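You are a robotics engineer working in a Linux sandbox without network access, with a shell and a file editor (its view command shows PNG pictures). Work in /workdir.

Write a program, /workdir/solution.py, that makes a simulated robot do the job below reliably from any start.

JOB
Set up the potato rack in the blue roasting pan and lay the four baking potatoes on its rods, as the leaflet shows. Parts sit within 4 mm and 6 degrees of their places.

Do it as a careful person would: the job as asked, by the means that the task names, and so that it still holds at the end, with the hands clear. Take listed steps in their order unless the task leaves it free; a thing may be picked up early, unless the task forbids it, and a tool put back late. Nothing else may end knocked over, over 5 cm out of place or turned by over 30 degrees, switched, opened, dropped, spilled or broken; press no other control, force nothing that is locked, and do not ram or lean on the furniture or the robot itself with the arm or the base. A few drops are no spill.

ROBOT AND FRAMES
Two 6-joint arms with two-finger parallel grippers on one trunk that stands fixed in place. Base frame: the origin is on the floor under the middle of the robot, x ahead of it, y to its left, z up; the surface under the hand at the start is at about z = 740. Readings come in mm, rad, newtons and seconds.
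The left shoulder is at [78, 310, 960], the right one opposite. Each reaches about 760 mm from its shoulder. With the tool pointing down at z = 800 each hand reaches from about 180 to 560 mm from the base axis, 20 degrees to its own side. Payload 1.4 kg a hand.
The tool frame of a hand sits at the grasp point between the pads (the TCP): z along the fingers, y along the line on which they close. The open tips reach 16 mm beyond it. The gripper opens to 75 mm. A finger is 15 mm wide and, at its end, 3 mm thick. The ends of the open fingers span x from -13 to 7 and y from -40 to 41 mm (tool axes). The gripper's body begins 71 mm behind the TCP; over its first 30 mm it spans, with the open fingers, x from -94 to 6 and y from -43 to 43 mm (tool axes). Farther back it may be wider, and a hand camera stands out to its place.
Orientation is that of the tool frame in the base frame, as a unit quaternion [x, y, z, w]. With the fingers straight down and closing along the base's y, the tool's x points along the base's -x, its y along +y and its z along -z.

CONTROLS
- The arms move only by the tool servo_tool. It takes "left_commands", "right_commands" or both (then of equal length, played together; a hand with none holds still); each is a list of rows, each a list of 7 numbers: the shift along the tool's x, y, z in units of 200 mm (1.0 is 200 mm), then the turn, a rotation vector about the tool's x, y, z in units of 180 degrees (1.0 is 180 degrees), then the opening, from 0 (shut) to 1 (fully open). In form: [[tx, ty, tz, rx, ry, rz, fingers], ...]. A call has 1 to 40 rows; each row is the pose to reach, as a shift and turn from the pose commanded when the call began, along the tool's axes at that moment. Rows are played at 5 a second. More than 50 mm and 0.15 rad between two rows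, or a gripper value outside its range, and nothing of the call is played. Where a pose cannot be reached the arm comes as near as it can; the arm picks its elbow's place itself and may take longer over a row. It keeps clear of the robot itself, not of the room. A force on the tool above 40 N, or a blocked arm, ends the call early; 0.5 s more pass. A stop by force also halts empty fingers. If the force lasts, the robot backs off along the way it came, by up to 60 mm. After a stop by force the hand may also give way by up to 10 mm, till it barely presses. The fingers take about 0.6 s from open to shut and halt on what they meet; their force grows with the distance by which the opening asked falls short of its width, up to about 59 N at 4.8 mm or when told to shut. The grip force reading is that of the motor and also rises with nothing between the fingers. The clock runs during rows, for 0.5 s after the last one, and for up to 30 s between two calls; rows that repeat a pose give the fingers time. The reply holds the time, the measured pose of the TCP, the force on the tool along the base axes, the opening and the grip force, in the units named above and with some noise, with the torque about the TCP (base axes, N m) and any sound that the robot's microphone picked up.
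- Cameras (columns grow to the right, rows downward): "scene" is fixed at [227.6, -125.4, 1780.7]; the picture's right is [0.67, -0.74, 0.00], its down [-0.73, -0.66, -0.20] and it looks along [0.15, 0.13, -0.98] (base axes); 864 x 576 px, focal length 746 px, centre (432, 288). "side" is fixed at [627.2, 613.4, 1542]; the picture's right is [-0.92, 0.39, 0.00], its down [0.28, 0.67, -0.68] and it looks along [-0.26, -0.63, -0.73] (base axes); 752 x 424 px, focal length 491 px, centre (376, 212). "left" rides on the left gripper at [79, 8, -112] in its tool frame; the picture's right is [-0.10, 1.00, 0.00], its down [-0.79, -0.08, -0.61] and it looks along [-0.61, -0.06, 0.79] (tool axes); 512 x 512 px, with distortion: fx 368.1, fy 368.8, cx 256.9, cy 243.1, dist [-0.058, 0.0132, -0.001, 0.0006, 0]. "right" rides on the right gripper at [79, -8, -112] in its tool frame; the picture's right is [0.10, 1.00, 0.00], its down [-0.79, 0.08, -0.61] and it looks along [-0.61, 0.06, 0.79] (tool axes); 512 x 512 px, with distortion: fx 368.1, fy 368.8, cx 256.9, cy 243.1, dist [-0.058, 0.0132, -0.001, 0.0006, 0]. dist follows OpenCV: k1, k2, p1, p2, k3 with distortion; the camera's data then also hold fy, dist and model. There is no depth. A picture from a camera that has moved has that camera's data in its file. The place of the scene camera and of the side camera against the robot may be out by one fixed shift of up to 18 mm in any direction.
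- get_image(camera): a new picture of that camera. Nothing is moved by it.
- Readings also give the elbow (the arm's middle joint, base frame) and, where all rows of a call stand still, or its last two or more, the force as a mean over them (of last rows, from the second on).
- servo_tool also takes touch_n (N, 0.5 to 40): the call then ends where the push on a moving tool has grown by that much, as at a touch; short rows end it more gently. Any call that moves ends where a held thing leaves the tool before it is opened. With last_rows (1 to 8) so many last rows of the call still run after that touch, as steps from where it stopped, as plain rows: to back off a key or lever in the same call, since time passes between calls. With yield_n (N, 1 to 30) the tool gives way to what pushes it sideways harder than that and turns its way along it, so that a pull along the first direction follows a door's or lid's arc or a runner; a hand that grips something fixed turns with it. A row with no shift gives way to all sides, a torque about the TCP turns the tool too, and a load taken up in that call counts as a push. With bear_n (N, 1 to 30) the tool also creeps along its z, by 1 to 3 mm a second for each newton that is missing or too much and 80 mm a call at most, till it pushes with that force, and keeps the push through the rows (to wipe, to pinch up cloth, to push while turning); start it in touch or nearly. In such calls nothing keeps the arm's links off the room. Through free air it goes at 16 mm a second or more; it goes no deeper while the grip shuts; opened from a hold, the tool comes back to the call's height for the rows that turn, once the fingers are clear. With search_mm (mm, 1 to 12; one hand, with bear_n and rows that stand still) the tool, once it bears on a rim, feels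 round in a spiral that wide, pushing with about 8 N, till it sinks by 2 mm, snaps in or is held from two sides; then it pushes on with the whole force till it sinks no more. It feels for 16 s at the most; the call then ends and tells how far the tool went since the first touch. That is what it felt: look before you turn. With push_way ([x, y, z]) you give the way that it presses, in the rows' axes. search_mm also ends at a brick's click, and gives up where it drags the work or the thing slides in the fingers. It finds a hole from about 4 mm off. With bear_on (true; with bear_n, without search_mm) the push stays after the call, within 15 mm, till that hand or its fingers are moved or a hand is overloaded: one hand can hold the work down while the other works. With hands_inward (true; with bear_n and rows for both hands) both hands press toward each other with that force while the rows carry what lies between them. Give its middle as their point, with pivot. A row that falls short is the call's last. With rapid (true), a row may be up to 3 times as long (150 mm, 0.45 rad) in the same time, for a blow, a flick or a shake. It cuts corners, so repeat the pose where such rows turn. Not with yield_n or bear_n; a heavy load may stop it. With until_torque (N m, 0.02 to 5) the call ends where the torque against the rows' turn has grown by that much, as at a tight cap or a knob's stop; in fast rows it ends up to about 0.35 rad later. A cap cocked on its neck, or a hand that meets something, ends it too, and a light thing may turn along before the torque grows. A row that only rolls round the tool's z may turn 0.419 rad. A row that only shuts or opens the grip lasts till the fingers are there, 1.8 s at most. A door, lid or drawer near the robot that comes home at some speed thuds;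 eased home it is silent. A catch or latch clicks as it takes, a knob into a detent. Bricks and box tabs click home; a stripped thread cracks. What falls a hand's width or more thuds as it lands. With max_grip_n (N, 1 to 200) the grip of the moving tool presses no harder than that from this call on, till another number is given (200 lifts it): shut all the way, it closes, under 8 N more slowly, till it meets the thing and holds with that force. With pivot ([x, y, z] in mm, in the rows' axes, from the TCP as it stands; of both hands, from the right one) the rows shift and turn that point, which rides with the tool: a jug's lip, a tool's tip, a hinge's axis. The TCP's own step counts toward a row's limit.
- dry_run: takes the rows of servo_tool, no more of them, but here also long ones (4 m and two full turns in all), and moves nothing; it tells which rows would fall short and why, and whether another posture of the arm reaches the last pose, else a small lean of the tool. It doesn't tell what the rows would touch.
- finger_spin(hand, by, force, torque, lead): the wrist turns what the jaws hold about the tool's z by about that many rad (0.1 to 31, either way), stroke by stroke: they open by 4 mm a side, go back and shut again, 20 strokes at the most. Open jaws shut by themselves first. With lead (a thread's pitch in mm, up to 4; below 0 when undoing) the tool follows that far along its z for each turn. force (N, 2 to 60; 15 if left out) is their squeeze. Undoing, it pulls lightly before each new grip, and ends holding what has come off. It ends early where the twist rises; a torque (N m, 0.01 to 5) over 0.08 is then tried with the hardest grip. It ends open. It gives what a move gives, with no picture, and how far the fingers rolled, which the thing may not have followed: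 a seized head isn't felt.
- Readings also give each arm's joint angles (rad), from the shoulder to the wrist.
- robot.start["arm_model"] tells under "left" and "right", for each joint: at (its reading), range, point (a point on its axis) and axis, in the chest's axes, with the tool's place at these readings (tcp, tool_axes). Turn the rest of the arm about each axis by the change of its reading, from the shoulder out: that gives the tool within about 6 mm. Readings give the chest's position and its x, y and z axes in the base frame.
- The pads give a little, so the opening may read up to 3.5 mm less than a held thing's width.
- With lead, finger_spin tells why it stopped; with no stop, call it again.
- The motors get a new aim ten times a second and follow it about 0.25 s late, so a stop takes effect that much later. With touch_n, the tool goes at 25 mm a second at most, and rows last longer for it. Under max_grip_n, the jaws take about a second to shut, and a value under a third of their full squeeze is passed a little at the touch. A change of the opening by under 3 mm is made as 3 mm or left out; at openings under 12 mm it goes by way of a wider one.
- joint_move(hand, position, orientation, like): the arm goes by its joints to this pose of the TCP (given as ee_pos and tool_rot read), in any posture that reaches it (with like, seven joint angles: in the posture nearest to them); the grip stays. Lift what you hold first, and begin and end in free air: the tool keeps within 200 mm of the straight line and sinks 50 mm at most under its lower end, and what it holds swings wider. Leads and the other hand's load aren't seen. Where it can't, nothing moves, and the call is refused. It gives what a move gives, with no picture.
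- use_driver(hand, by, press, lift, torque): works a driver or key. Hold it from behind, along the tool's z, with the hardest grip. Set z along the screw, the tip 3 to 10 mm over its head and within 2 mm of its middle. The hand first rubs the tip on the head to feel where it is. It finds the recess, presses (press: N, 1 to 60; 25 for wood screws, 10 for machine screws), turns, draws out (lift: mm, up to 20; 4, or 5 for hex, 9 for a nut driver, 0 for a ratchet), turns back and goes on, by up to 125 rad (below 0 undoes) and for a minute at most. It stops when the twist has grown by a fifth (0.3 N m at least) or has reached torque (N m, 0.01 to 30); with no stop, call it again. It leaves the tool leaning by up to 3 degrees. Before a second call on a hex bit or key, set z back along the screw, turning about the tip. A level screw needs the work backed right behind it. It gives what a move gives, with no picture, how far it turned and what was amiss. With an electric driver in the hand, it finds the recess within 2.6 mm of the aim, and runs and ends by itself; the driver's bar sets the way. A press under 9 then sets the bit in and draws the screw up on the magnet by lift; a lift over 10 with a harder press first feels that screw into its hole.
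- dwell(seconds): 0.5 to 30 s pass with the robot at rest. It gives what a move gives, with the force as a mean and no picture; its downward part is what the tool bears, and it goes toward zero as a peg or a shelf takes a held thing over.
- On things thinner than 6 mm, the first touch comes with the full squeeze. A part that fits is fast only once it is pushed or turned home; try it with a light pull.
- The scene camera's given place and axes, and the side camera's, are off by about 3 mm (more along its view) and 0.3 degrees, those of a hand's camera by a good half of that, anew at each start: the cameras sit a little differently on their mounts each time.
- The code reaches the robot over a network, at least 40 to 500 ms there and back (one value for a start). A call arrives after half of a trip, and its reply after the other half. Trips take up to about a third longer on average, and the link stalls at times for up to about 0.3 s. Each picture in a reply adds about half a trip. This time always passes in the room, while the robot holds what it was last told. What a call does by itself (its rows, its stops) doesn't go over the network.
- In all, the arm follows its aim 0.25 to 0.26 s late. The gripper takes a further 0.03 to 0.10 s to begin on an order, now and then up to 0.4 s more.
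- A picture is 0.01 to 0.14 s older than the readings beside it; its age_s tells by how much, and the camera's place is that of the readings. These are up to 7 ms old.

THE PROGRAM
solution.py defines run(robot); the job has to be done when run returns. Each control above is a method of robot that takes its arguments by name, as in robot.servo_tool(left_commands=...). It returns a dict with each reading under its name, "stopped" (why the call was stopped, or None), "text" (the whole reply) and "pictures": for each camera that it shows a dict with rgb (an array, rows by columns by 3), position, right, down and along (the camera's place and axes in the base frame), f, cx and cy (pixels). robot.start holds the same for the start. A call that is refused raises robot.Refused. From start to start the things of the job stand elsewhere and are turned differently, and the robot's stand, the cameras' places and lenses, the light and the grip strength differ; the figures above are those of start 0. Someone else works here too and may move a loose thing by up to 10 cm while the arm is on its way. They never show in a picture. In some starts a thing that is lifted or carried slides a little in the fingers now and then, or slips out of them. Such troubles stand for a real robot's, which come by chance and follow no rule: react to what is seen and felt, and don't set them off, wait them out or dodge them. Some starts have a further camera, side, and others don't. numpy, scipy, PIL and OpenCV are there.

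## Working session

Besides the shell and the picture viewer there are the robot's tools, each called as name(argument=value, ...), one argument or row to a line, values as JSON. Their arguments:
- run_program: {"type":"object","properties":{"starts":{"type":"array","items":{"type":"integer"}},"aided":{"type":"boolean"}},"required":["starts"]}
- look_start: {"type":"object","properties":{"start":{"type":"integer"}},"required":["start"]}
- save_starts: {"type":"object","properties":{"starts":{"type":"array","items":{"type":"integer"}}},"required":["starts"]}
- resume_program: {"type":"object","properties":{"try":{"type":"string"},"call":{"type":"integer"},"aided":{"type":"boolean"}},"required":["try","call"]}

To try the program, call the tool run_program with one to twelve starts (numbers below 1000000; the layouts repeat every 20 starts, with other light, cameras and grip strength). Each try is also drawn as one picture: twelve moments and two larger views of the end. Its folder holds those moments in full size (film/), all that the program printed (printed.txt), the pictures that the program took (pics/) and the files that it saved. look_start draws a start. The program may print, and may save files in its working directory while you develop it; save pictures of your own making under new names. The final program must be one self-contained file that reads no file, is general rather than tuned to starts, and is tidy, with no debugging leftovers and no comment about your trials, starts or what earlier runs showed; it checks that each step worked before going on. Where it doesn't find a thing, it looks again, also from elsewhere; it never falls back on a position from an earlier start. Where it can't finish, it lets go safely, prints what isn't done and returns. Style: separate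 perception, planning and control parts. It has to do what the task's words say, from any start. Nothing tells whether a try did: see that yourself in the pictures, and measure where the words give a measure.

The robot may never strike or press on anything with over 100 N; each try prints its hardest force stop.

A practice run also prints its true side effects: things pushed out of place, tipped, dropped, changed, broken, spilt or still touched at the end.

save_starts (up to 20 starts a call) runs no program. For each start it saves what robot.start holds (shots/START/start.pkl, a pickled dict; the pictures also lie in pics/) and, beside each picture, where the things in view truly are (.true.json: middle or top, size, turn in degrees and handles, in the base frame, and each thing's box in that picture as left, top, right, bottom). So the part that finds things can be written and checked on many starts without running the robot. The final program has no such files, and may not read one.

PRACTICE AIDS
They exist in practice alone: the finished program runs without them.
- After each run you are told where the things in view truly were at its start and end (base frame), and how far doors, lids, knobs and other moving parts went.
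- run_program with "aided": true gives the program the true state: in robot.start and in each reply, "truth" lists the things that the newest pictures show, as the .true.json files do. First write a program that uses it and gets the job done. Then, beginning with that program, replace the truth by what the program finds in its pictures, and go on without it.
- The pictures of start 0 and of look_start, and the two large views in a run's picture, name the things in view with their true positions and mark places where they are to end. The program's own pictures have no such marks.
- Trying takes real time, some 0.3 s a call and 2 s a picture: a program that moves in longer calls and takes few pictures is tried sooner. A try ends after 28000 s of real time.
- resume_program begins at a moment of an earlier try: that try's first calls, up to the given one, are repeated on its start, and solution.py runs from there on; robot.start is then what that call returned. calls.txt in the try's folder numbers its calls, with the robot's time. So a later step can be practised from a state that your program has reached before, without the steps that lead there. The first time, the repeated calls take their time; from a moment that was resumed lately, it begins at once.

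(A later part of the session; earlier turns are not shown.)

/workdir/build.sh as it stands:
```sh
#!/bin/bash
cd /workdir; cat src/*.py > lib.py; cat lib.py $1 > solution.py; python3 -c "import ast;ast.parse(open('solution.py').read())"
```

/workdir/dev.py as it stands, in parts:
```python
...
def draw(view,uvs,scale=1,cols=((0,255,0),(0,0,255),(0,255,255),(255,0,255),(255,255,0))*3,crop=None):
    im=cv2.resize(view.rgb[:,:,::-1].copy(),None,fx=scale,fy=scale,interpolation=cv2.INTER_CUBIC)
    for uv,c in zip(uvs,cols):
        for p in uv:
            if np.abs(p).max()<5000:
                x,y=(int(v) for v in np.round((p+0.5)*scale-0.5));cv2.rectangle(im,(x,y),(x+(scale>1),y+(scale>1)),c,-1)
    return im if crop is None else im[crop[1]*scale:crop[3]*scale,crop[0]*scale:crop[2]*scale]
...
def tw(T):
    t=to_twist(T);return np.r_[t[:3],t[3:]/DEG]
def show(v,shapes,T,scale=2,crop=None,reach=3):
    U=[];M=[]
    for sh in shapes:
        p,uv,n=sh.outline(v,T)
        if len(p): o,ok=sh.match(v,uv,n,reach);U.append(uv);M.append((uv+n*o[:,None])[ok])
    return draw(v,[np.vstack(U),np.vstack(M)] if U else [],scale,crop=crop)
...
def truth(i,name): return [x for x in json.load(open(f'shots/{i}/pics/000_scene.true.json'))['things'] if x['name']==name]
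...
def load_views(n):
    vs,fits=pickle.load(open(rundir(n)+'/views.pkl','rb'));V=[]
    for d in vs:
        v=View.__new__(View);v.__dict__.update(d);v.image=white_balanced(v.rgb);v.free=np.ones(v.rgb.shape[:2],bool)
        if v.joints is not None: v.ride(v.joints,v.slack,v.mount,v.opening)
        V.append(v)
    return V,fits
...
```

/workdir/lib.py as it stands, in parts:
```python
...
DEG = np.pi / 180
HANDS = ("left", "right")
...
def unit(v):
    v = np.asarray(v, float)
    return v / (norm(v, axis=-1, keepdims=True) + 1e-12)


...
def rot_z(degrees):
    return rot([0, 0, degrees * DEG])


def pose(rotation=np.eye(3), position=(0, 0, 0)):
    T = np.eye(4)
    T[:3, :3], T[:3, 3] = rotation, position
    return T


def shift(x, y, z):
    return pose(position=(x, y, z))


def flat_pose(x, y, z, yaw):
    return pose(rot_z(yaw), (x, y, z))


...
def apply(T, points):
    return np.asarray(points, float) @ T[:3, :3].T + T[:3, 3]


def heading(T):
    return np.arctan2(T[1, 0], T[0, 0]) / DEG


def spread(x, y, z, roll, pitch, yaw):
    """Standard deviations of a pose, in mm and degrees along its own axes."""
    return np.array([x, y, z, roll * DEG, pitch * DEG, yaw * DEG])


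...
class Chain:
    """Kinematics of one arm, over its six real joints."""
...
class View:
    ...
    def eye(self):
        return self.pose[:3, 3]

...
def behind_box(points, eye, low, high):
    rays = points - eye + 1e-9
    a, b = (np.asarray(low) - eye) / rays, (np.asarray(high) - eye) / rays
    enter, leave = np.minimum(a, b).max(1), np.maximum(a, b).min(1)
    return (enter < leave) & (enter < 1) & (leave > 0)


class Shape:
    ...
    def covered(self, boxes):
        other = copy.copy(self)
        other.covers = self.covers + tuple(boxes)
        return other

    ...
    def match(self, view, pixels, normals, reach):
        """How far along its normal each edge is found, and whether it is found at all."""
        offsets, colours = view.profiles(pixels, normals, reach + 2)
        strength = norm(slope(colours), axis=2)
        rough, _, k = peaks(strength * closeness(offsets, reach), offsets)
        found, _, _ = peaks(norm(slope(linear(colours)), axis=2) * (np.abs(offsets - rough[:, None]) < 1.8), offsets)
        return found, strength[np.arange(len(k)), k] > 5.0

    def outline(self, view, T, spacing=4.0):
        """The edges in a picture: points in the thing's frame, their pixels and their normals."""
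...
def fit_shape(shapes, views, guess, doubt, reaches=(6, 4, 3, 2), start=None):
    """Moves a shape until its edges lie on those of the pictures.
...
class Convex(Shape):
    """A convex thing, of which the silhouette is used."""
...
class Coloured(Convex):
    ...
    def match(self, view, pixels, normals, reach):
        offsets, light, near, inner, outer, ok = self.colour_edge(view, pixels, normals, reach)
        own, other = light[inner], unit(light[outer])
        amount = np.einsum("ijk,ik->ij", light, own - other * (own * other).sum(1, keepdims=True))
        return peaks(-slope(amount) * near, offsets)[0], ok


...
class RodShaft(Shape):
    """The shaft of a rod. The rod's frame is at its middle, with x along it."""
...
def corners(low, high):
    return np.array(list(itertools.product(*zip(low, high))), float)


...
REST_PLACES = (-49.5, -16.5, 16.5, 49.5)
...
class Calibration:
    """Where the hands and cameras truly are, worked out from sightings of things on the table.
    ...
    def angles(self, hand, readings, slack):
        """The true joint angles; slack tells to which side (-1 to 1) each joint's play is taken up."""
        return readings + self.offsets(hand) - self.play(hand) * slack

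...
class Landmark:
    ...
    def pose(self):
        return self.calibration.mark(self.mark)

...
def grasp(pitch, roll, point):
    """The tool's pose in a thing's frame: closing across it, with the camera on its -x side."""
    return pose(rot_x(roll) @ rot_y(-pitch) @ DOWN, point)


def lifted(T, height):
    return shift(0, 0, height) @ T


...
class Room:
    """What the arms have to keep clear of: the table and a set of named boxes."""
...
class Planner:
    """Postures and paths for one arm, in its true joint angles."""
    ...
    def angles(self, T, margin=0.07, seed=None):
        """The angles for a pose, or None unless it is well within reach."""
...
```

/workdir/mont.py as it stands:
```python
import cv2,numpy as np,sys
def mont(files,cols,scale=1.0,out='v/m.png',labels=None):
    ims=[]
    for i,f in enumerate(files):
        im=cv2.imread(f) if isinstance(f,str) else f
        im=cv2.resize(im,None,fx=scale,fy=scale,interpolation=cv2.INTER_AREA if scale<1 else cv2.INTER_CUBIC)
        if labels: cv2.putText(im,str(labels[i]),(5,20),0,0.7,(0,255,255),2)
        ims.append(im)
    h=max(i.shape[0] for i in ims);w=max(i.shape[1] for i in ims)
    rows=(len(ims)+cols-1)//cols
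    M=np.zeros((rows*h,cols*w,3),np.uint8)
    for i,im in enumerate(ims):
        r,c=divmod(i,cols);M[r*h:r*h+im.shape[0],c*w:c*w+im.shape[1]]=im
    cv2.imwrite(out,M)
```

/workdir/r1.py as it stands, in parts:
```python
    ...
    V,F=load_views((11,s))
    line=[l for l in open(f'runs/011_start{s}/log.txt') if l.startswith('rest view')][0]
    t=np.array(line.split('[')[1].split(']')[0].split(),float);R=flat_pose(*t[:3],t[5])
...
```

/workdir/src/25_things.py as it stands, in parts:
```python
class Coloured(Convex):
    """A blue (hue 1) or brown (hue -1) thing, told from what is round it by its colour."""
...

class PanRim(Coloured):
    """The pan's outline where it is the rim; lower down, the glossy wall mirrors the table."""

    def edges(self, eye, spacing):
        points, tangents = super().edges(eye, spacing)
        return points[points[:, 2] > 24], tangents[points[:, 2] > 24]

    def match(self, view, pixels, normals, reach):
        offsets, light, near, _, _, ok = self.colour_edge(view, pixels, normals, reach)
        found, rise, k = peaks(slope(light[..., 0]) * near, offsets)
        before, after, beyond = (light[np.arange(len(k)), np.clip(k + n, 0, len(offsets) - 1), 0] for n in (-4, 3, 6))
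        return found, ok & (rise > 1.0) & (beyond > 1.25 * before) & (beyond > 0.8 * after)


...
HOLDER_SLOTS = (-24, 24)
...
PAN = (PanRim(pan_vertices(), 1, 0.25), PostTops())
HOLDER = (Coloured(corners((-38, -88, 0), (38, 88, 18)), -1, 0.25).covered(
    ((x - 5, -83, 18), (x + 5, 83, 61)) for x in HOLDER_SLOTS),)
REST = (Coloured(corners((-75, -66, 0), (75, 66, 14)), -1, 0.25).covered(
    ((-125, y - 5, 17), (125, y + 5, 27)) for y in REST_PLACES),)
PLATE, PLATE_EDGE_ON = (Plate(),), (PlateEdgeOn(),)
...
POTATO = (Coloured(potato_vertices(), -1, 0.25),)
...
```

View /workdir/v/a.png

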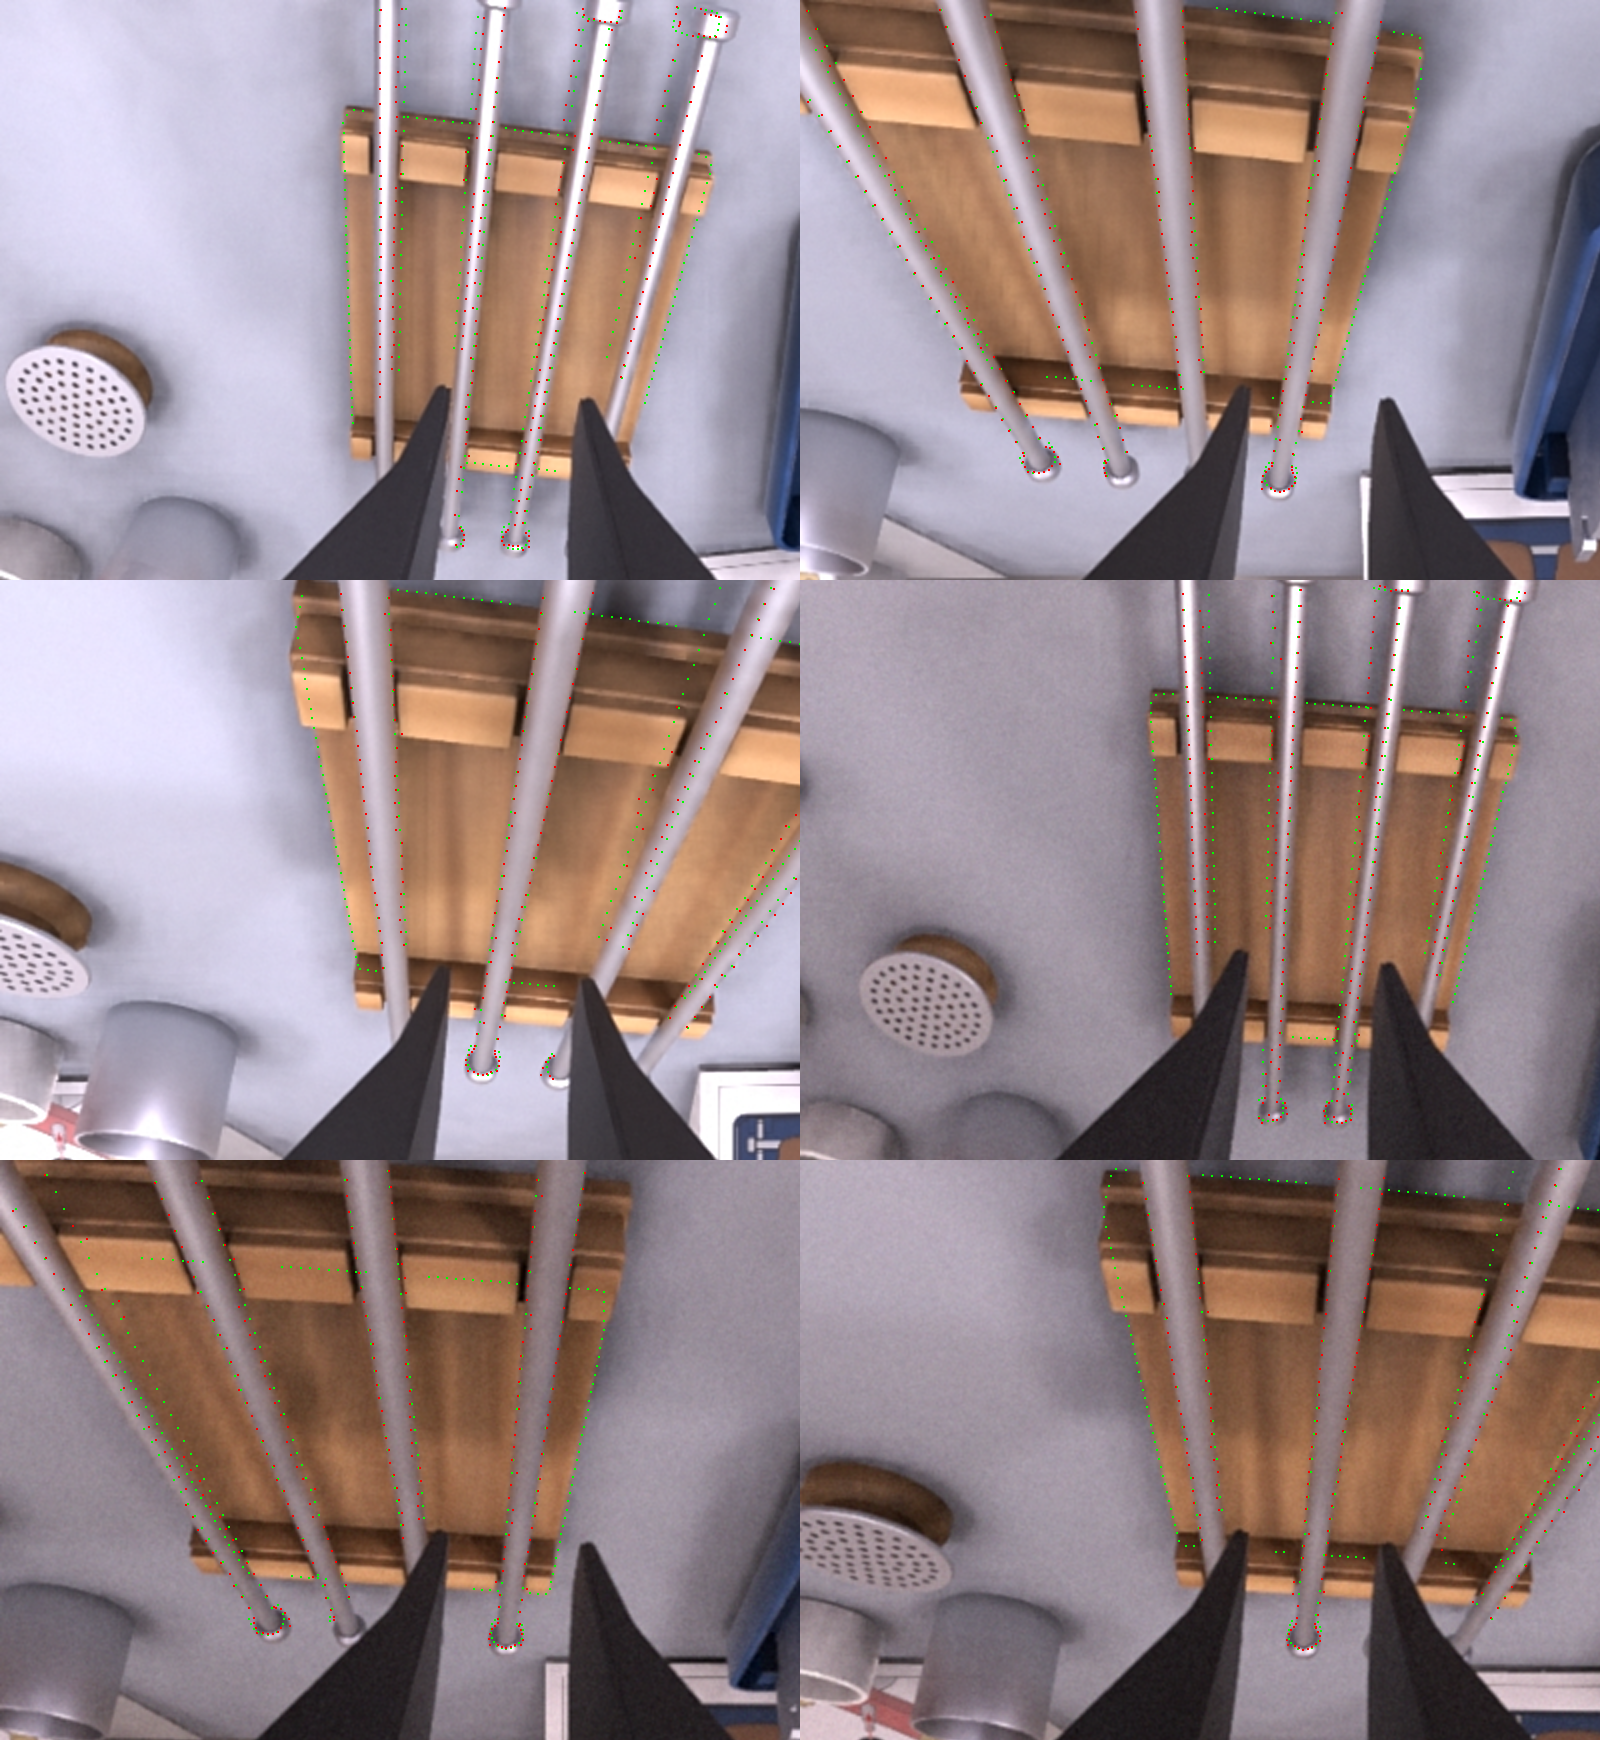

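```bash
cd /workdir; python3 -c "
from dev import *
V,F=load_views((11,0))
a=draw(V[22],[],5,crop=(130,0,290,110));b=draw(V[21],[],5,crop=(170,0,330,110));c=draw(V[21],[],5,crop=(70,150,230,260));d=draw(V[20],[],5,crop=(160,30,320,140))
mont([a,b,c,d],2,1.0,'v/a.png')
"; ls runs/011_start0 runs/011_start0/film
```

```text
runs/011_start0:
calls.txt
film
film.png
log.txt
moves.pkl
pics
printed.txt
solution.py
truths.pkl
views.pkl

runs/011_start0/film:
00_0s.png
01_7s.png
02_18s.png
03_40s.png
04_51s.png
05_66s.png
06_80s.png
07_91s.png
08_103s.png
09_124s.png
10_140s.png
11_149s.png
```

View /workdir/v/a.png

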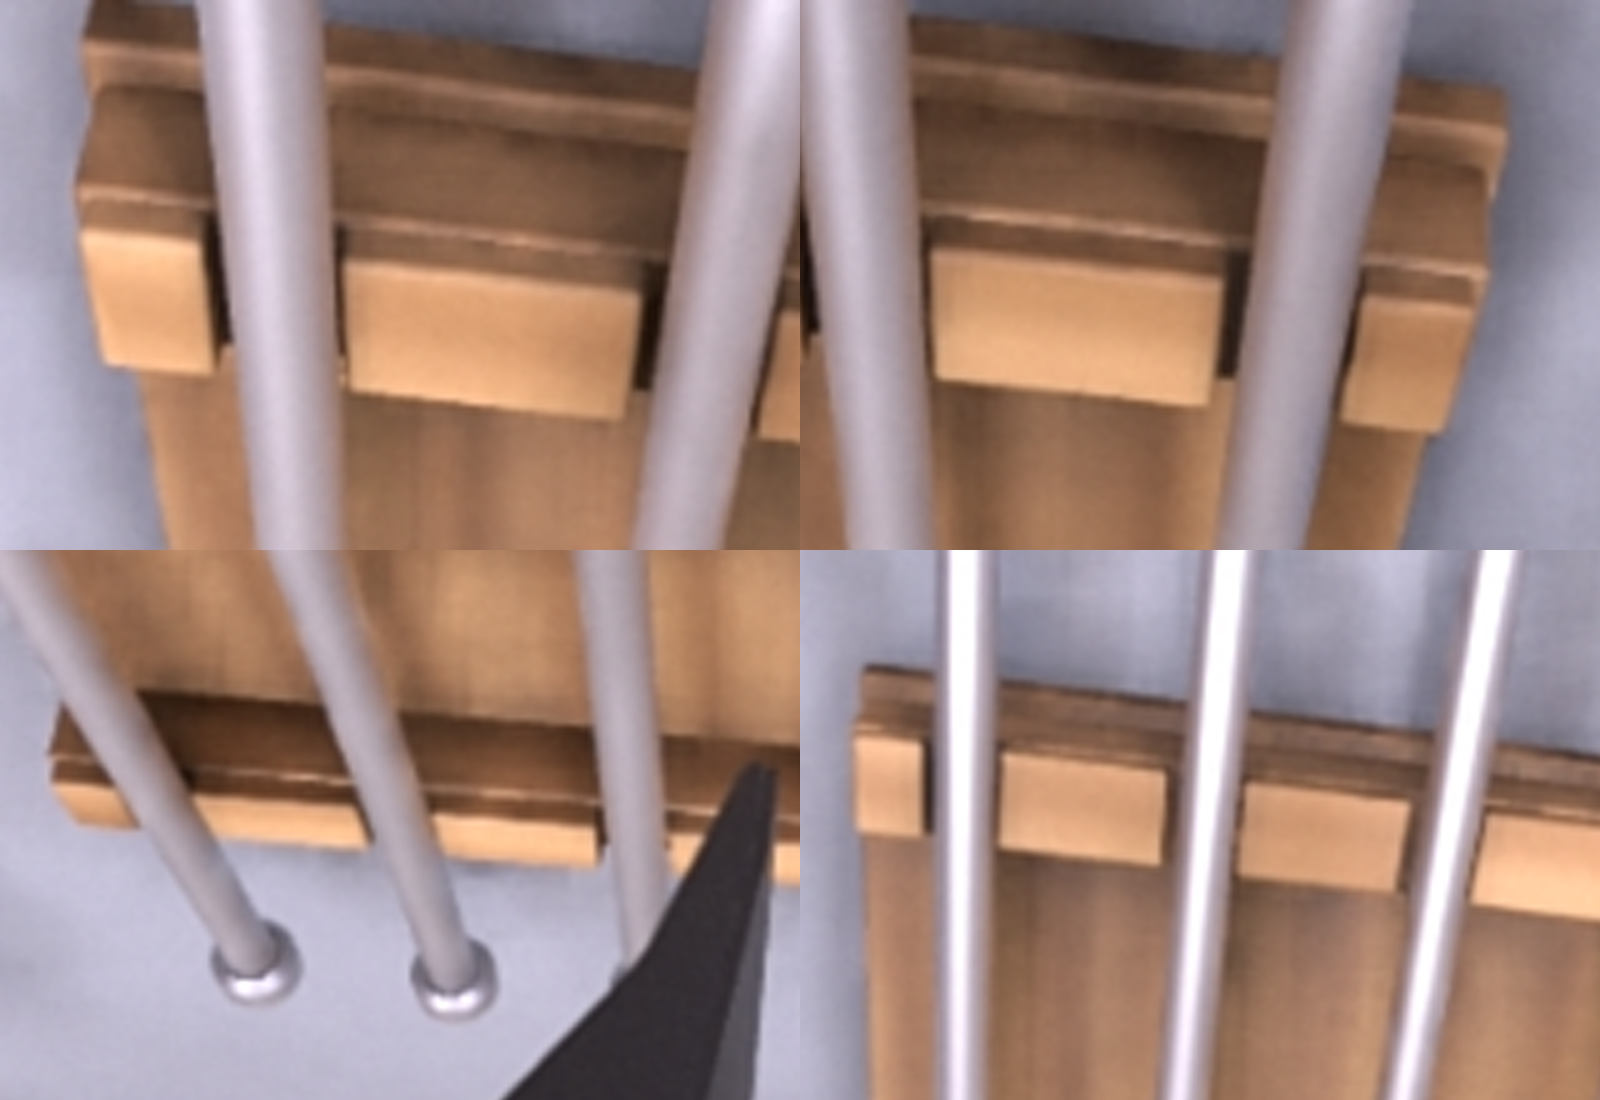

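```bash
cd /workdir; cat > r2.py <<'E'
from dev import *
import lib
class Block(Coloured):
    def __init__(self, box, others):
        super().__init__(corners(*box), -1, 0.25)
        self.others = others
    def edges(self, eye, spacing):
        points, tangents = super().edges(eye, spacing)
        beyond = points + 400 * unit(points - eye)
        keep = ~np.any([behind_box(beyond, eye, *box) for box in self.others], 0)
        return points[keep], tangents[keep]
def model(g):
    h,xi,xo,yb,zt,X,Y=g
    B=[((-X,-Y,0),(X,Y,h)),((xi,-yb,h),(xo,yb,zt)),((-xo,-yb,h),(-xi,yb,zt))]
    cov=[((-125,y-6.5,17),(125,y+6.5,27)) for y in REST_PLACES]
    return [Block(b,[o for o in B if o is not b]).covered(cov) for b in B]
class Moved(Shape):
    def __init__(s,sh,T): s.sh=sh;s.T=T
    def edges(s,eye,sp):
        p,t=s.sh.edges(apply(inv(s.T),eye),sp);e=apply(inv(s.T),eye);k=np.ones(len(p),bool)
        for b in s.sh.covers: k&=~behind_box(p,e,*b)
        return apply(s.T,p[k]),t[k]@s.T[:3,:3].T
RODS=[Moved(RodShaft(),shift(0,y,22)) for y in REST_PLACES]
D=[]
for s,i0 in ((0,20),(1,20),(2,21),(3,19),(4,20),(5,21)):
    V,F=load_views((11,s))
    line=[l for l in open(f'runs/011_start{s}/log.txt') if l.startswith('rest view')][0]
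    t=np.array(line.split('[')[1].split(']')[0].split(),float);R=flat_pose(*t[:3],t[5])
    D.append((V[i0:i0+3],R))
g=np.array([6,58,72,65,22,75,66.])
P={}
def fitall(g,first=False):
    m=model(g);tot=0;n=0
    for k,(vs,R) in enumerate(D):
        for j,v in enumerate(vs):
            if first:
                f=fit_shape(m,[v],R,spread(10,10,2,.5,.5,5),(24,16,10,6,4,3));P[k,j]=f.pose
                if j==0:R=f.pose
            f=fit_shape(m+RODS,[v],P[k,j],spread(10,10,10,3,3,5),(4,3,2,2));P[k,j]=f.pose
            if first or 0: print(k,j,f.count,round(f.share,2),tw(f.pose))
            for sh in m:
                p,uv,nn=sh.outline(v,f.pose)
                if len(p):
                    o,ok=sh.match(v,uv,nn,3);tot+=np.minimum(o[ok]**2,4).sum();n+=ok.sum()
    return tot/n
print(fitall(g,True))
for it in range(2):
  for i in range(7):
    e=np.eye(7)[i]*1.0;a,b,c=fitall(g-e),fitall(g),fitall(g+e)
    d=np.clip(0.5*(a-c)/max(a-2*b+c,1e-4),-1.5,1.5);g=g+e*d;print(i,round(a,3),round(b,3),round(c,3),g)
fitall(g,True)
ims=[show(D[k][0][j],model(g)+RODS,P[k,j],2,(0,0,400,290)) for k,j in((0,0),(0,1),(0,2),(4,1))]
mont(ims,2,1.0,'v/a.png')
E
time python3 r2.py
```

```text
0 0 212 0.63 [ 481.09 -310.4   735.6     2.5     1.09  -15.72]
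0 1 236 0.71 [ 481.06 -308.5   737.17   -0.76    0.42  -16.22]
0 2 265 0.74 [ 480.36 -308.9   738.25   -0.29    0.14  -16.26]
1 0 218 0.64 [ 497.39 -244.77  733.52    1.59    2.21   10.37]
1 1 200 0.61 [ 497.49 -242.61  736.37   -0.45    0.37    9.53]
1 2 240 0.68 [ 496.51 -242.46  735.     -0.25    0.56    9.63]
2 0 201 0.58 [ 510.92 -284.39  737.02    1.37    2.08    3.64]
2 1 240 0.74 [ 511.83 -281.32  737.51   -0.9     0.52    2.71]
2 2 231 0.66 [ 512.07 -282.04  736.85   -1.      0.65    2.78]
3 0 235 0.67 [ 447.85 -261.93  734.21    2.86    1.34   -6.71]
3 1 243 0.74 [ 448.55 -260.68  736.05   -0.87    0.47   -7.39]
3 2 253 0.73 [ 447.75 -260.75  736.09   -0.54    0.39   -7.51]
4 0 223 0.64 [ 515.67 -347.2   738.43    3.21    1.62  -13.19]
4 1 239 0.76 [ 517.09 -346.23  739.71   -0.42    0.46  -14.09]
4 2 251 0.75 [ 516.44 -345.63  740.47    0.31    0.1   -13.99]
5 0 221 0.64 [ 477.08 -324.98  738.56    2.73    1.45   -3.74]
5 1 236 0.73 [ 476.69 -323.27  739.37   -0.69    0.16   -4.19]
5 2 256 0.74 [ 476.98 -323.6   740.35   -0.11    0.22   -4.14]
0.8566453711442398
0 0.93 0.863 0.842 [ 6.95 58.   72.   65.   22.   75.   66.  ]
1 0.864 0.847 0.787 [ 6.95 59.5  72.   65.   22.   75.   66.  ]
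2 0.762 0.778 0.791 [ 6.95 59.5  70.5  65.   22.   75.   66.  ]
3 0.643 0.767 0.877 [ 6.95 59.5  70.5  63.5  22.   75.   66.  ]
4 0.748 0.649 0.747 [ 6.95 59.5  70.5  63.5  22.   75.   66.  ]
5 0.696 0.649 0.726 [ 6.95 59.5  70.5  63.5  22.   74.88 66.  ]
6 0.711 0.654 1.249 [ 6.95 59.5  70.5  63.5  22.   74.88 65.59]
0 0.639 0.617 0.63 [ 7.08 59.5  70.5  63.5  22.   74.88 65.59]
1 0.651 0.625 0.65 [ 7.08 59.5  70.5  63.5  22.   74.88 65.59]
2 0.617 0.626 0.621 [ 7.08 59.5  69.   63.5  22.   74.88 65.59]
3 0.751 0.634 0.708 [ 7.08 59.5  69.   63.61 22.   74.88 65.59]
4 0.776 0.626 0.698 [ 7.08 59.5  69.   63.61 22.18 74.88 65.59]
5 0.673 0.616 0.703 [ 7.08 59.5  69.   63.61 22.18 74.78 65.59]
6 0.832 0.624 1.06 [ 7.08 59.5  69.   63.61 22.18 74.78 65.41]
0 0 213 0.64 [ 480.79 -310.42  737.76    2.45   -0.18  -15.79]
0 1 249 0.75 [ 480.94 -308.19  737.8    -0.6    -0.09  -16.09]
0 2 265 0.75 [ 480.08 -309.    738.75   -0.47   -0.19  -16.34]
1 0 231 0.68 [ 497.2  -245.01  735.42    1.78    0.98   10.2 ]
1 1 206 0.63 [ 497.22 -242.42  737.1    -0.34   -0.11    9.68]
1 2 242 0.7 [ 496.08 -242.67  735.77   -0.22    0.21    9.59]
2 0 204 0.59 [ 510.67 -284.47  739.1     1.55    0.73    3.49]
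2 1 243 0.75 [ 511.52 -281.04  738.17   -0.56    0.09    2.83]
2 2 262 0.76 [ 511.34 -281.9   738.12   -0.49    0.19    2.82]
3 0 226 0.64 [ 447.59 -262.    735.91    2.99    0.36   -6.76]
3 1 251 0.76 [ 448.26 -260.35  736.77   -0.58   -0.02   -7.28]
3 2 270 0.78 [ 447.38 -260.76  736.82   -0.54    0.01   -7.53]
4 0 217 0.63 [ 515.51 -347.36  740.33    3.41    0.1   -13.39]
4 1 238 0.77 [ 516.96 -345.93  740.33   -0.25   -0.05  -13.97]
4 2 254 0.77 [ 516.25 -345.72  740.91   -0.     -0.01  -13.96]
5 0 218 0.63 [ 476.87 -325.1   740.52    2.83    0.09   -3.88]
5 1 229 0.72 [ 477.73 -323.13  739.9    -0.42   -0.09   -4.14]
5 2 271 0.79 [ 476.77 -323.68  740.95   -0.29   -0.2    -4.17]
real	0m37.950s
user	0m36.609s
sys	0m0.339s
```

View /workdir/v/a.png

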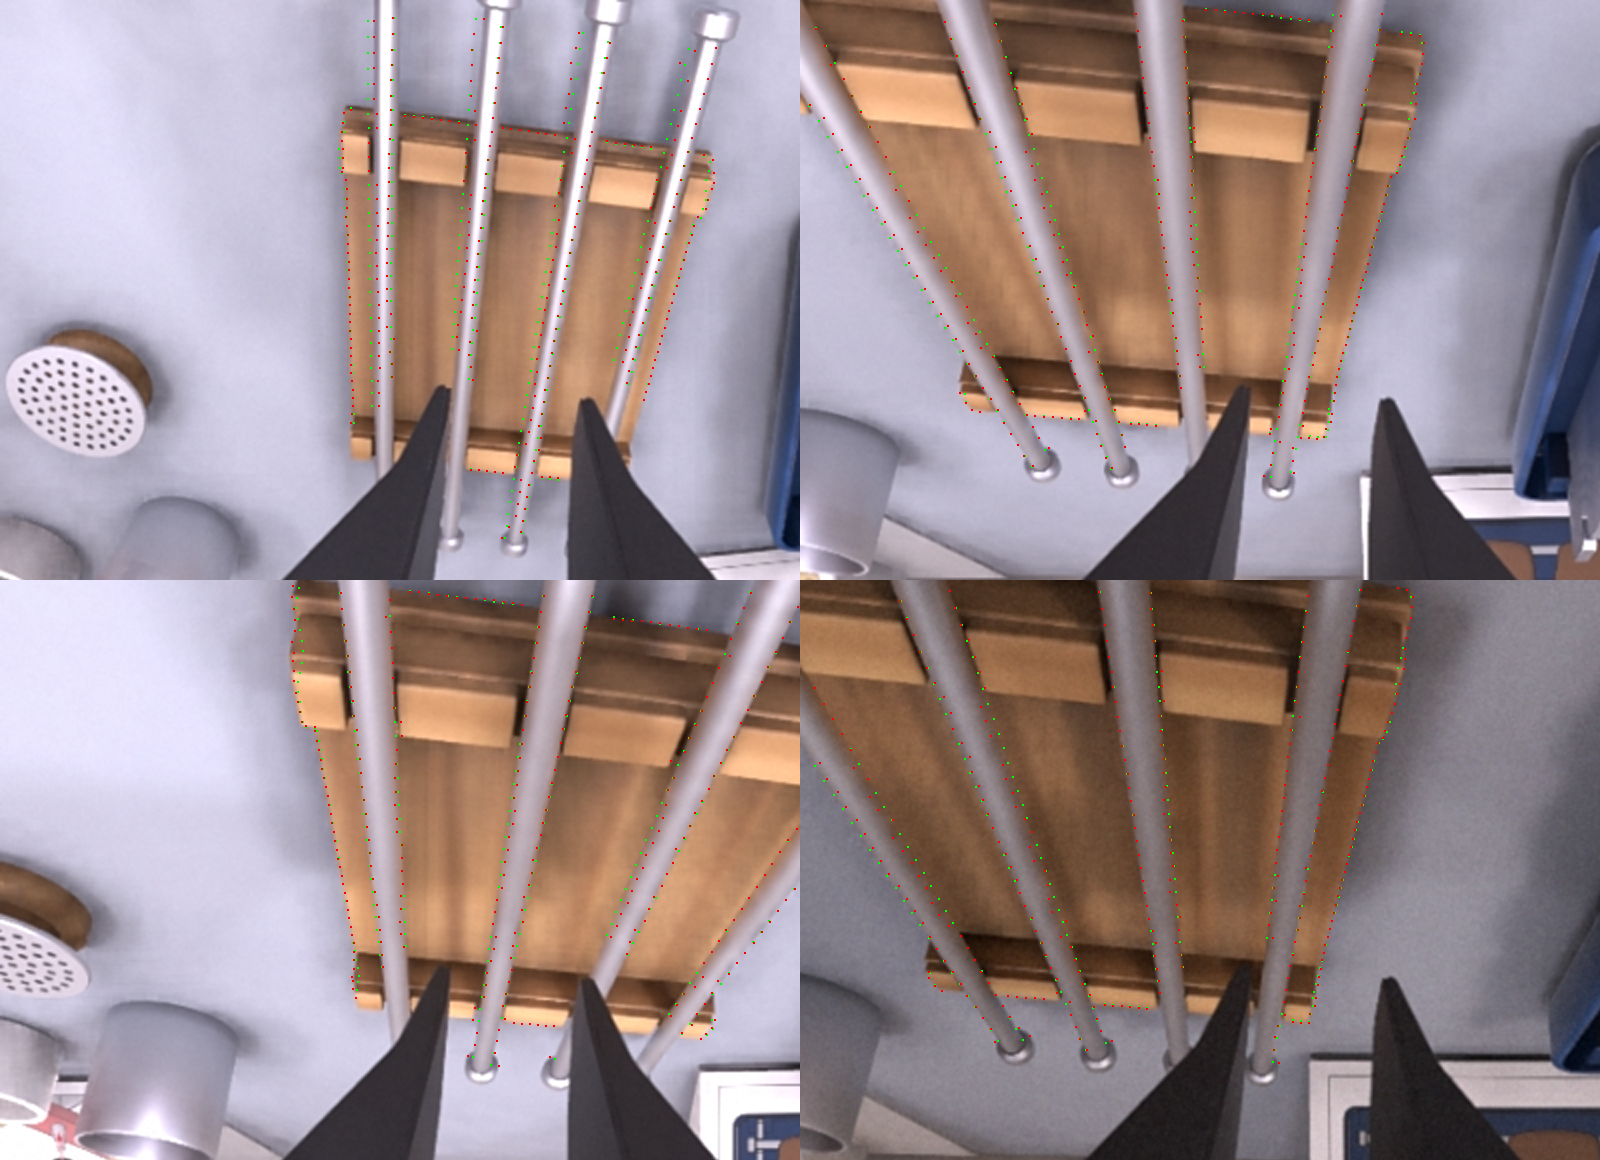

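```bash
cd /workdir; python3 - <<'E'
import re
s=open('src/25_things.py').read()
s=s.replace('''class PanRim(Coloured):''','''class Wooden(Coloured):
    """A brown thing that is made up of boxes."""

    def __init__(self, *boxes):
        super().__init__(np.vstack([corners(*box) for box in boxes]), -1, 0.25)
        self.boxes = boxes

    def edges(self, eye, spacing):
        parts = []
        for box in self.boxes:
            points, tangents = Convex(corners(*box)).edges(eye, spacing)
            beyond, keep = points + 400 * unit(points - eye), np.ones(len(points), bool)
            for other in self.boxes:
                if other is not box:
                    keep &= ~behind_box(beyond, eye, *other)
            parts.append(np.c_[points, tangents][keep])
        return np.hsplit(np.vstack(parts), 2)


class PanRim(Coloured):''')
s=s.replace('''HOLDER = (Coloured(corners((-38, -88, 0), (38, 88, 18)), -1, 0.25).covered(
    ((x - 5, -83, 18), (x + 5, 83, 61)) for x in HOLDER_SLOTS),)
REST = (Coloured(corners((-75, -66, 0), (75, 66, 14)), -1, 0.25).covered(
    ((-125, y - 5, 17), (125, y + 5, 27)) for y in REST_PLACES),)''','''HOLDER = (Wooden(((-38, -88, 0), (38, 88, 18))).covered(((x - 5, -83, 18), (x + 5, 83, 61)) for x in HOLDER_SLOTS),)
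REST = (Wooden(((-74.8, -65.5, 0), (74.8, 65.5, 7)), *(((x - 5.3, -63.6, 7), (x + 5.3, 63.6, 22)) for x in (-65, 65)))
        .covered(((-125, y - 6.5, 17), (125, y + 6.5, 27)) for y in REST_PLACES),)''')
open('src/25_things.py','w').write(s)
E
./build.sh extra.py; cat > p1.py <<'E'
from dev import *
ims=[]
for s in range(6):
    V,F=load_views((11,s))
    for line in [l for l in open(f'runs/011_start{s}/log.txt') if l.startswith('potato view')]:
        i=int(line.split()[2]);t=np.array(line.split('[')[1].split(']')[0].split(),float);T=flat_pose(*t[:3],t[5]);v=V[i]
        fs=[fit_shape(POTATO,[v],T@pose(rot_z(a)),spread(10,10,2,1,1,10),(30,20,12,8,5,3,2)) for a in (0,180)]
        f=max(fs,key=lambda f:f.count)
        c=min([x for x in v.truth if 'potato' in x['name']],key=lambda x:norm(np.array(x['centre'])-f.pose[:3,3]))
        print(s,i,[(g.count,round(g.share,2)) for g in fs],f.pose[:3,3]-c['centre'],round((heading(f.pose)-c['yaw']+180)%360-180,1),tw(f.pose)[3:] if 0 else '', tw(inv(fs[0].pose)@fs[1].pose@pose(rot_z(180))))
        if s in (0,4): ims.append(show(v,POTATO,f.pose,1))
mont(ims,4,0.8,'v/a.png')
E
python3 p1.py
```

```text
0 23 [(101, 0.88), (70, 0.62)] [ 8.19  0.28 -0.18] -1.0  [-1.86  0.44 -0.14 -0.41  0.84  1.24]
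0 24 [(103, 0.9), (69, 0.61)] [7.3  0.36 0.22] -0.9  [-2.18  0.42  0.24 -0.19  0.49  1.37]
0 25 [(63, 0.6), (110, 0.97)] [6.38 0.58 0.06] -0.9  [ 0.2   0.23 -1.58 -0.45  0.27  0.77]
0 26 [(70, 0.61), (102, 0.9)] [ 5.86 -0.2  -0.21] -0.8  [-2.42  0.3  -0.8  -0.02 -0.56  1.08]
1 23 [(81, 0.89), (65, 0.73)] [ 4.72 -3.73 -0.42] -1.2  [-1.71  0.51 -0.17 -0.57  0.98  1.29]
1 24 [(98, 0.88), (68, 0.61)] [ 3.43 -3.03 -0.95] -1.2  [-2.2   0.43  0.41 -0.37  0.36  1.26]
1 25 [(70, 0.64), (99, 0.9)] [ 3.81 -2.69 -0.58] -1.5  [-2.15  0.22 -1.27 -0.52 -0.59  0.74]
1 26 [(64, 0.67), (87, 0.92)] [ 2.56 -3.93 -0.56] -1.2  [-1.83  0.44 -0.67 -0.46 -0.33  1.2 ]
2 24 [(96, 0.87), (60, 0.55)] [-1.   -4.69  1.62] -1.6  [-1.9   0.51  0.04 -0.49  1.56  1.78]
2 25 [(96, 0.86), (67, 0.61)] [-1.8  -4.25  1.61] -1.9  [-1.44  0.37 -1.19 -0.22  0.96  1.38]
2 26 [(66, 0.59), (95, 0.86)] [-4.33 -5.27  1.73] -1.4  [-2.57  0.42 -0.3   0.14 -0.46  1.51]
2 27 [(65, 0.59), (97, 0.88)] [-1.76 -2.93  2.33] -1.5  [-2.18  0.37 -0.61 -0.4  -0.67  1.13]
3 22 [(89, 0.91), (69, 0.72)] [-5.56 13.11 -1.41] 0.7  [-2.45  0.39  0.17 -0.2   0.4   1.26]
3 23 [(96, 0.92), (70, 0.63)] [-3.11  8.01 -0.35] 0.5  [-0.6   0.32 -1.6  -0.67  1.18  1.23]
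3 24 [(56, 0.56), (88, 0.87)] [-6.   12.32 -0.67] 0.7  [-0.04  0.45 -0.51 -0.55  0.85  1.18]
3 25 [(64, 0.65), (97, 0.97)] [-7.09 10.23  0.2 ] 0.8  [ 0.34  0.21 -1.71 -0.33  0.77  0.81]
4 23 [(106, 0.93), (73, 0.65)] [  5.42 -18.46   6.32] -2.3  [-1.03  0.39 -0.71  0.36  0.83  1.01]
4 24 [(106, 0.97), (70, 0.65)] [  3.6  -11.69   1.67] -2.2  [-0.5   0.36 -1.64 -0.42  1.4   1.16]
4 25 [(69, 0.63), (100, 0.92)] [  4.31 -16.08   4.04] -2.2  [-1.48  0.46 -1.43 -0.47 -1.08  1.16]
4 26 [(67, 0.61), (105, 0.97)] [  4.73 -11.91   1.8 ] -2.4  [-1.77  0.24 -1.36 -0.22 -0.38  0.43]
5 24 [(101, 0.91), (63, 0.58)] [  3.55 -13.78  -0.69] -2.3  [-1.79  0.61 -0.06 -0.51  1.21  1.75]
5 25 [(102, 0.91), (71, 0.65)] [  0.27 -11.53  -1.  ] -2.4  [-1.01  0.36 -1.32 -0.43  1.04  1.08]
5 26 [(68, 0.62), (100, 0.91)] [  0.95 -10.93  -1.01] -2.3  [-2.09  0.32 -0.98 -0.8  -0.62  0.99]
5 27 [(67, 0.6), (98, 0.89)] [  0.04 -14.21  -0.01] -2.2  [-1.65  0.4  -1.1  -0.44 -0.32  1.06]
```

View /workdir/v/a.png

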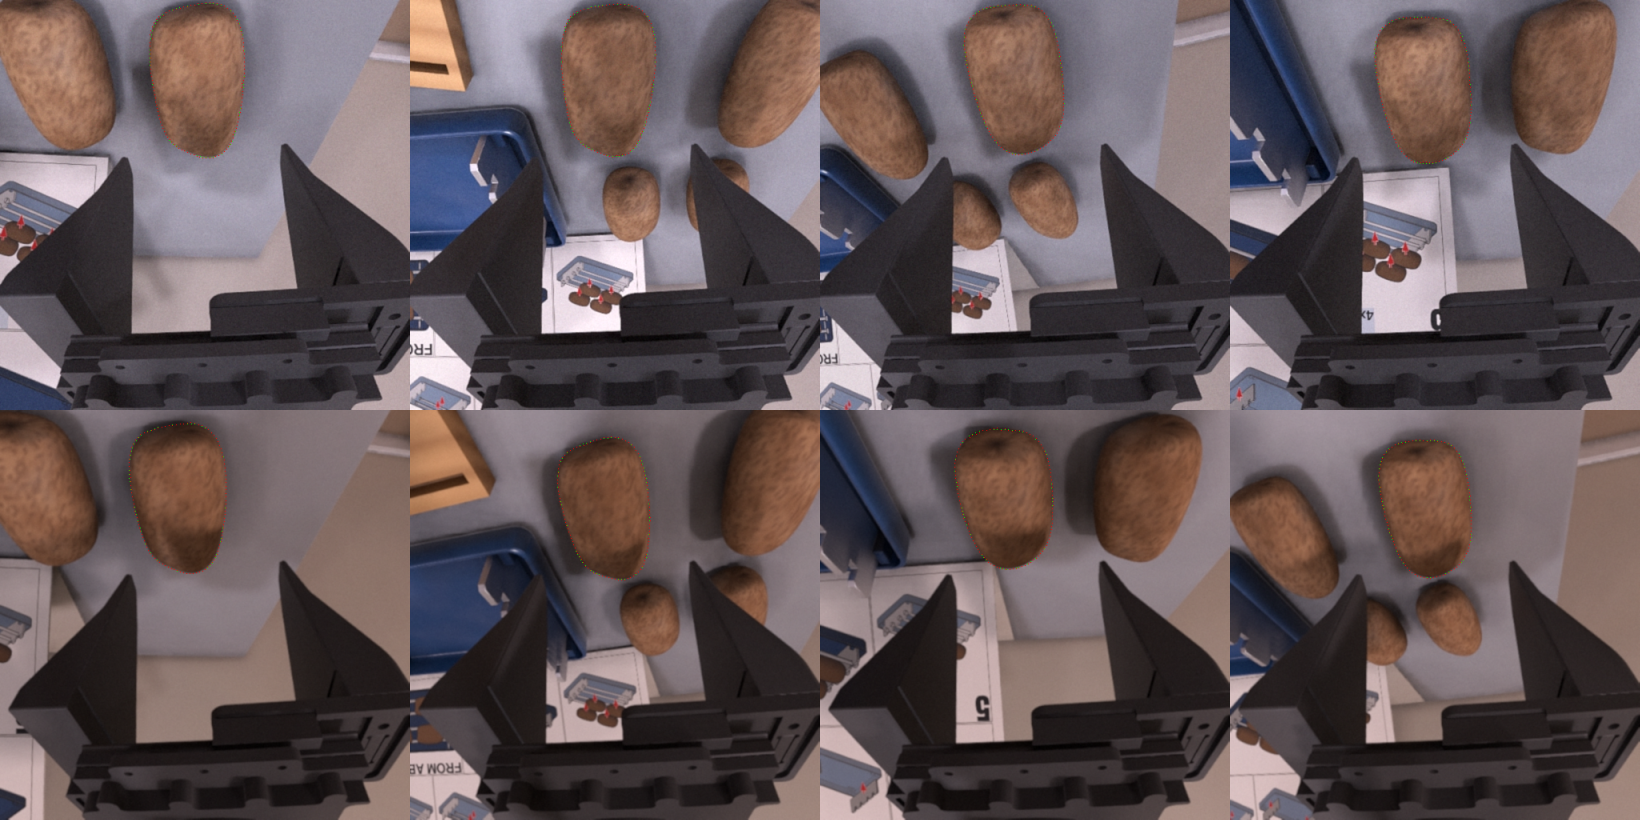

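```bash
cd /workdir; cat > q1.py <<'E'
from dev import *
for i in range(20):
    st=pickle.load(open(f'shots/{i}/start.pkl','rb'));cal=Calibration({h:Chain(st,h) for h in HANDS});P={h:Planner(h,cal,Room()) for h in HANDS}
    p=truth(i,'roasting pan')[0];pan=flat_pose(*p['centre'][:2],740,p['yaw']+90)
    out=[]
    for h,s in (('left',-1),('right',1)):
      for x,y in ((38,-52),(38,52),(-38,-52),(-38,52)):
        r=[]
        for b in (20,32):
          best='--'
          for a in range(0,41,2):
            T=pan@shift(x,y,68)@pose(rot_z(90*s))@grasp(b,-s*a,(0,0,6))
            if all(P[h].angles(lifted(T,z),0.05) is not None for z in (0,35)): best='%2d'%a;break
          r.append(best)
        out.append('/'.join(r))
      out.append('|')
    for x in (55,21,-21,-55):
        best='--'
        for a in range(0,46,3):
            T=pan@shift(x,0,48)@pose(rot_z(90))@grasp(30,-a,(-49,0,4))
            qs=[P['right'].angles(lifted(T,z),0.05) for z in (0,40)]
            if all(q is not None for q in qs):
                if best=='--':best='%2d'%a
                if qs[0][2]>50*DEG: best+='/%2d'%a;break
        out.append(best)
    print(i,p['centre'][:2],round(p['yaw']+90),' '.join(out))
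E
python3 q1.py
```

```text
0 [535.0, -57.0] -1 36/26 18/10 18/ 6  0/ 0 |  4/ 0 16/ 8  0/ 0  0/ 0 |  6/ 9  0/ 0  0/ 0  0/ 0
1 [585.0, 0.0] 0 36/28 22/16 18/10  4/ 0 | 22/16 36/28  4/ 0 18/10 | 21/27 12/18  3/ 6  0/ 0
2 [567.0, -14.0] -1 34/26 20/14 16/ 8  2/ 0 | 16/10 30/22  0/ 0 12/ 4 | 15/21  6/12  0/ 0  0/ 0
3 [535.0, 0.0] 0 24/16 10/ 4  6/ 0  0/ 0 | 10/ 4 24/16  0/ 0  6/ 0 |  9/15  0/ 6  0/ 0  0/ 0
4 [564.0, -57.0] -3 --/32 24/18 22/14  6/ 0 | 10/ 6 22/16  0/ 0  6/ 0 | 12/15  3/ 6  0/ 0  0/ 0
5 [585.0, -50.0] 0 --/38 28/22 28/18 10/ 2 | 18/14 28/22  0/ 0 10/ 4 | 18/24  9/15  0/ 3  0/ 0
6 [523.0, -8.0] 2 24/14  8/ 2  6/ 0  0/ 0 |  8/ 2 20/12  0/ 0  2/ 0 |  6/12  0/ 3  0/ 0  0/ 0
7 [574.0, -107.0] -4 --/-- 34/28 36/26 16/10 | 10/ 6 20/14  0/ 0  2/ 0 | 12/15  3/ 6  0/ 0  0/ 0
8 [575.0, 46.0] 0 26/20 16/12  8/ 2  0/ 0 | 24/18 --/34  6/ 0 24/14 | 24/30 15/21  6/ 9  0/ 0
9 [585.0, 50.0] 0 28/22 18/14 10/ 4  0/ 0 | 28/22 --/38 10/ 2 28/18 | 27/33 18/24  9/12  0/ 3
10 [585.0, -100.0] 0 --/-- 36/28 40/28 18/10 | 14/12 22/18  0/ 0  4/ 0 | 15/21  9/12  0/ 3  0/ 0
11 [570.0, -53.0] 5 --/34 24/16 28/16  6/ 0 | 16/12 24/18  0/ 0  6/ 0 | 18/21  9/12  0/ 3  0/ 0
12 [576.0, -63.0] 0 --/38 28/20 28/18 10/ 2 | 14/12 24/18  0/ 0  6/ 0 | 15/21  6/12  0/ 0  0/ 0
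13 [528.0, -70.0] 0 36/26 16/10 20/ 8  0/ 0 |  2/ 0 12/ 6  0/ 0  0/ 0 |  3/ 6  0/ 0  0/ 0  0/ 0
14 [585.0, -50.0] 0 --/38 28/22 28/18 10/ 4 | 18/14 28/22  0/ 0 10/ 4 | 18/24  9/15  0/ 3  0/ 0
15 [526.0, -19.0] 1 26/16 10/ 4  8/ 0  0/ 0 |  6/ 2 18/12  0/ 0  2/ 0 |  6/12  0/ 3  0/ 0  0/ 0
16 [518.0, -1.0] 1 20/12  6/ 0  2/ 0  0/ 0 |  6/ 2 20/12  0/ 0  2/ 0 |  6/ 9  0/ 3  0/ 0  0/ 0
17 [523.0, -54.0] -4 30/22 14/10 12/ 4  0/ 0 |  0/ 0 14/ 6  0/ 0  0/ 0 |  0/ 6  0/ 0  0/ 0  0/ 0
18 [584.0, -7.0] 0 38/30 22/18 18/10  4/ 0 | 20/16 34/28  4/ 0 16/ 8 | 21/27 12/18  3/ 6  0/ 0
19 [585.0, 0.0] 0 36/28 22/16 18/10  4/ 0 | 22/16 36/28  4/ 0 18/10 | 21/27 12/18  3/ 6  0/ 0
```

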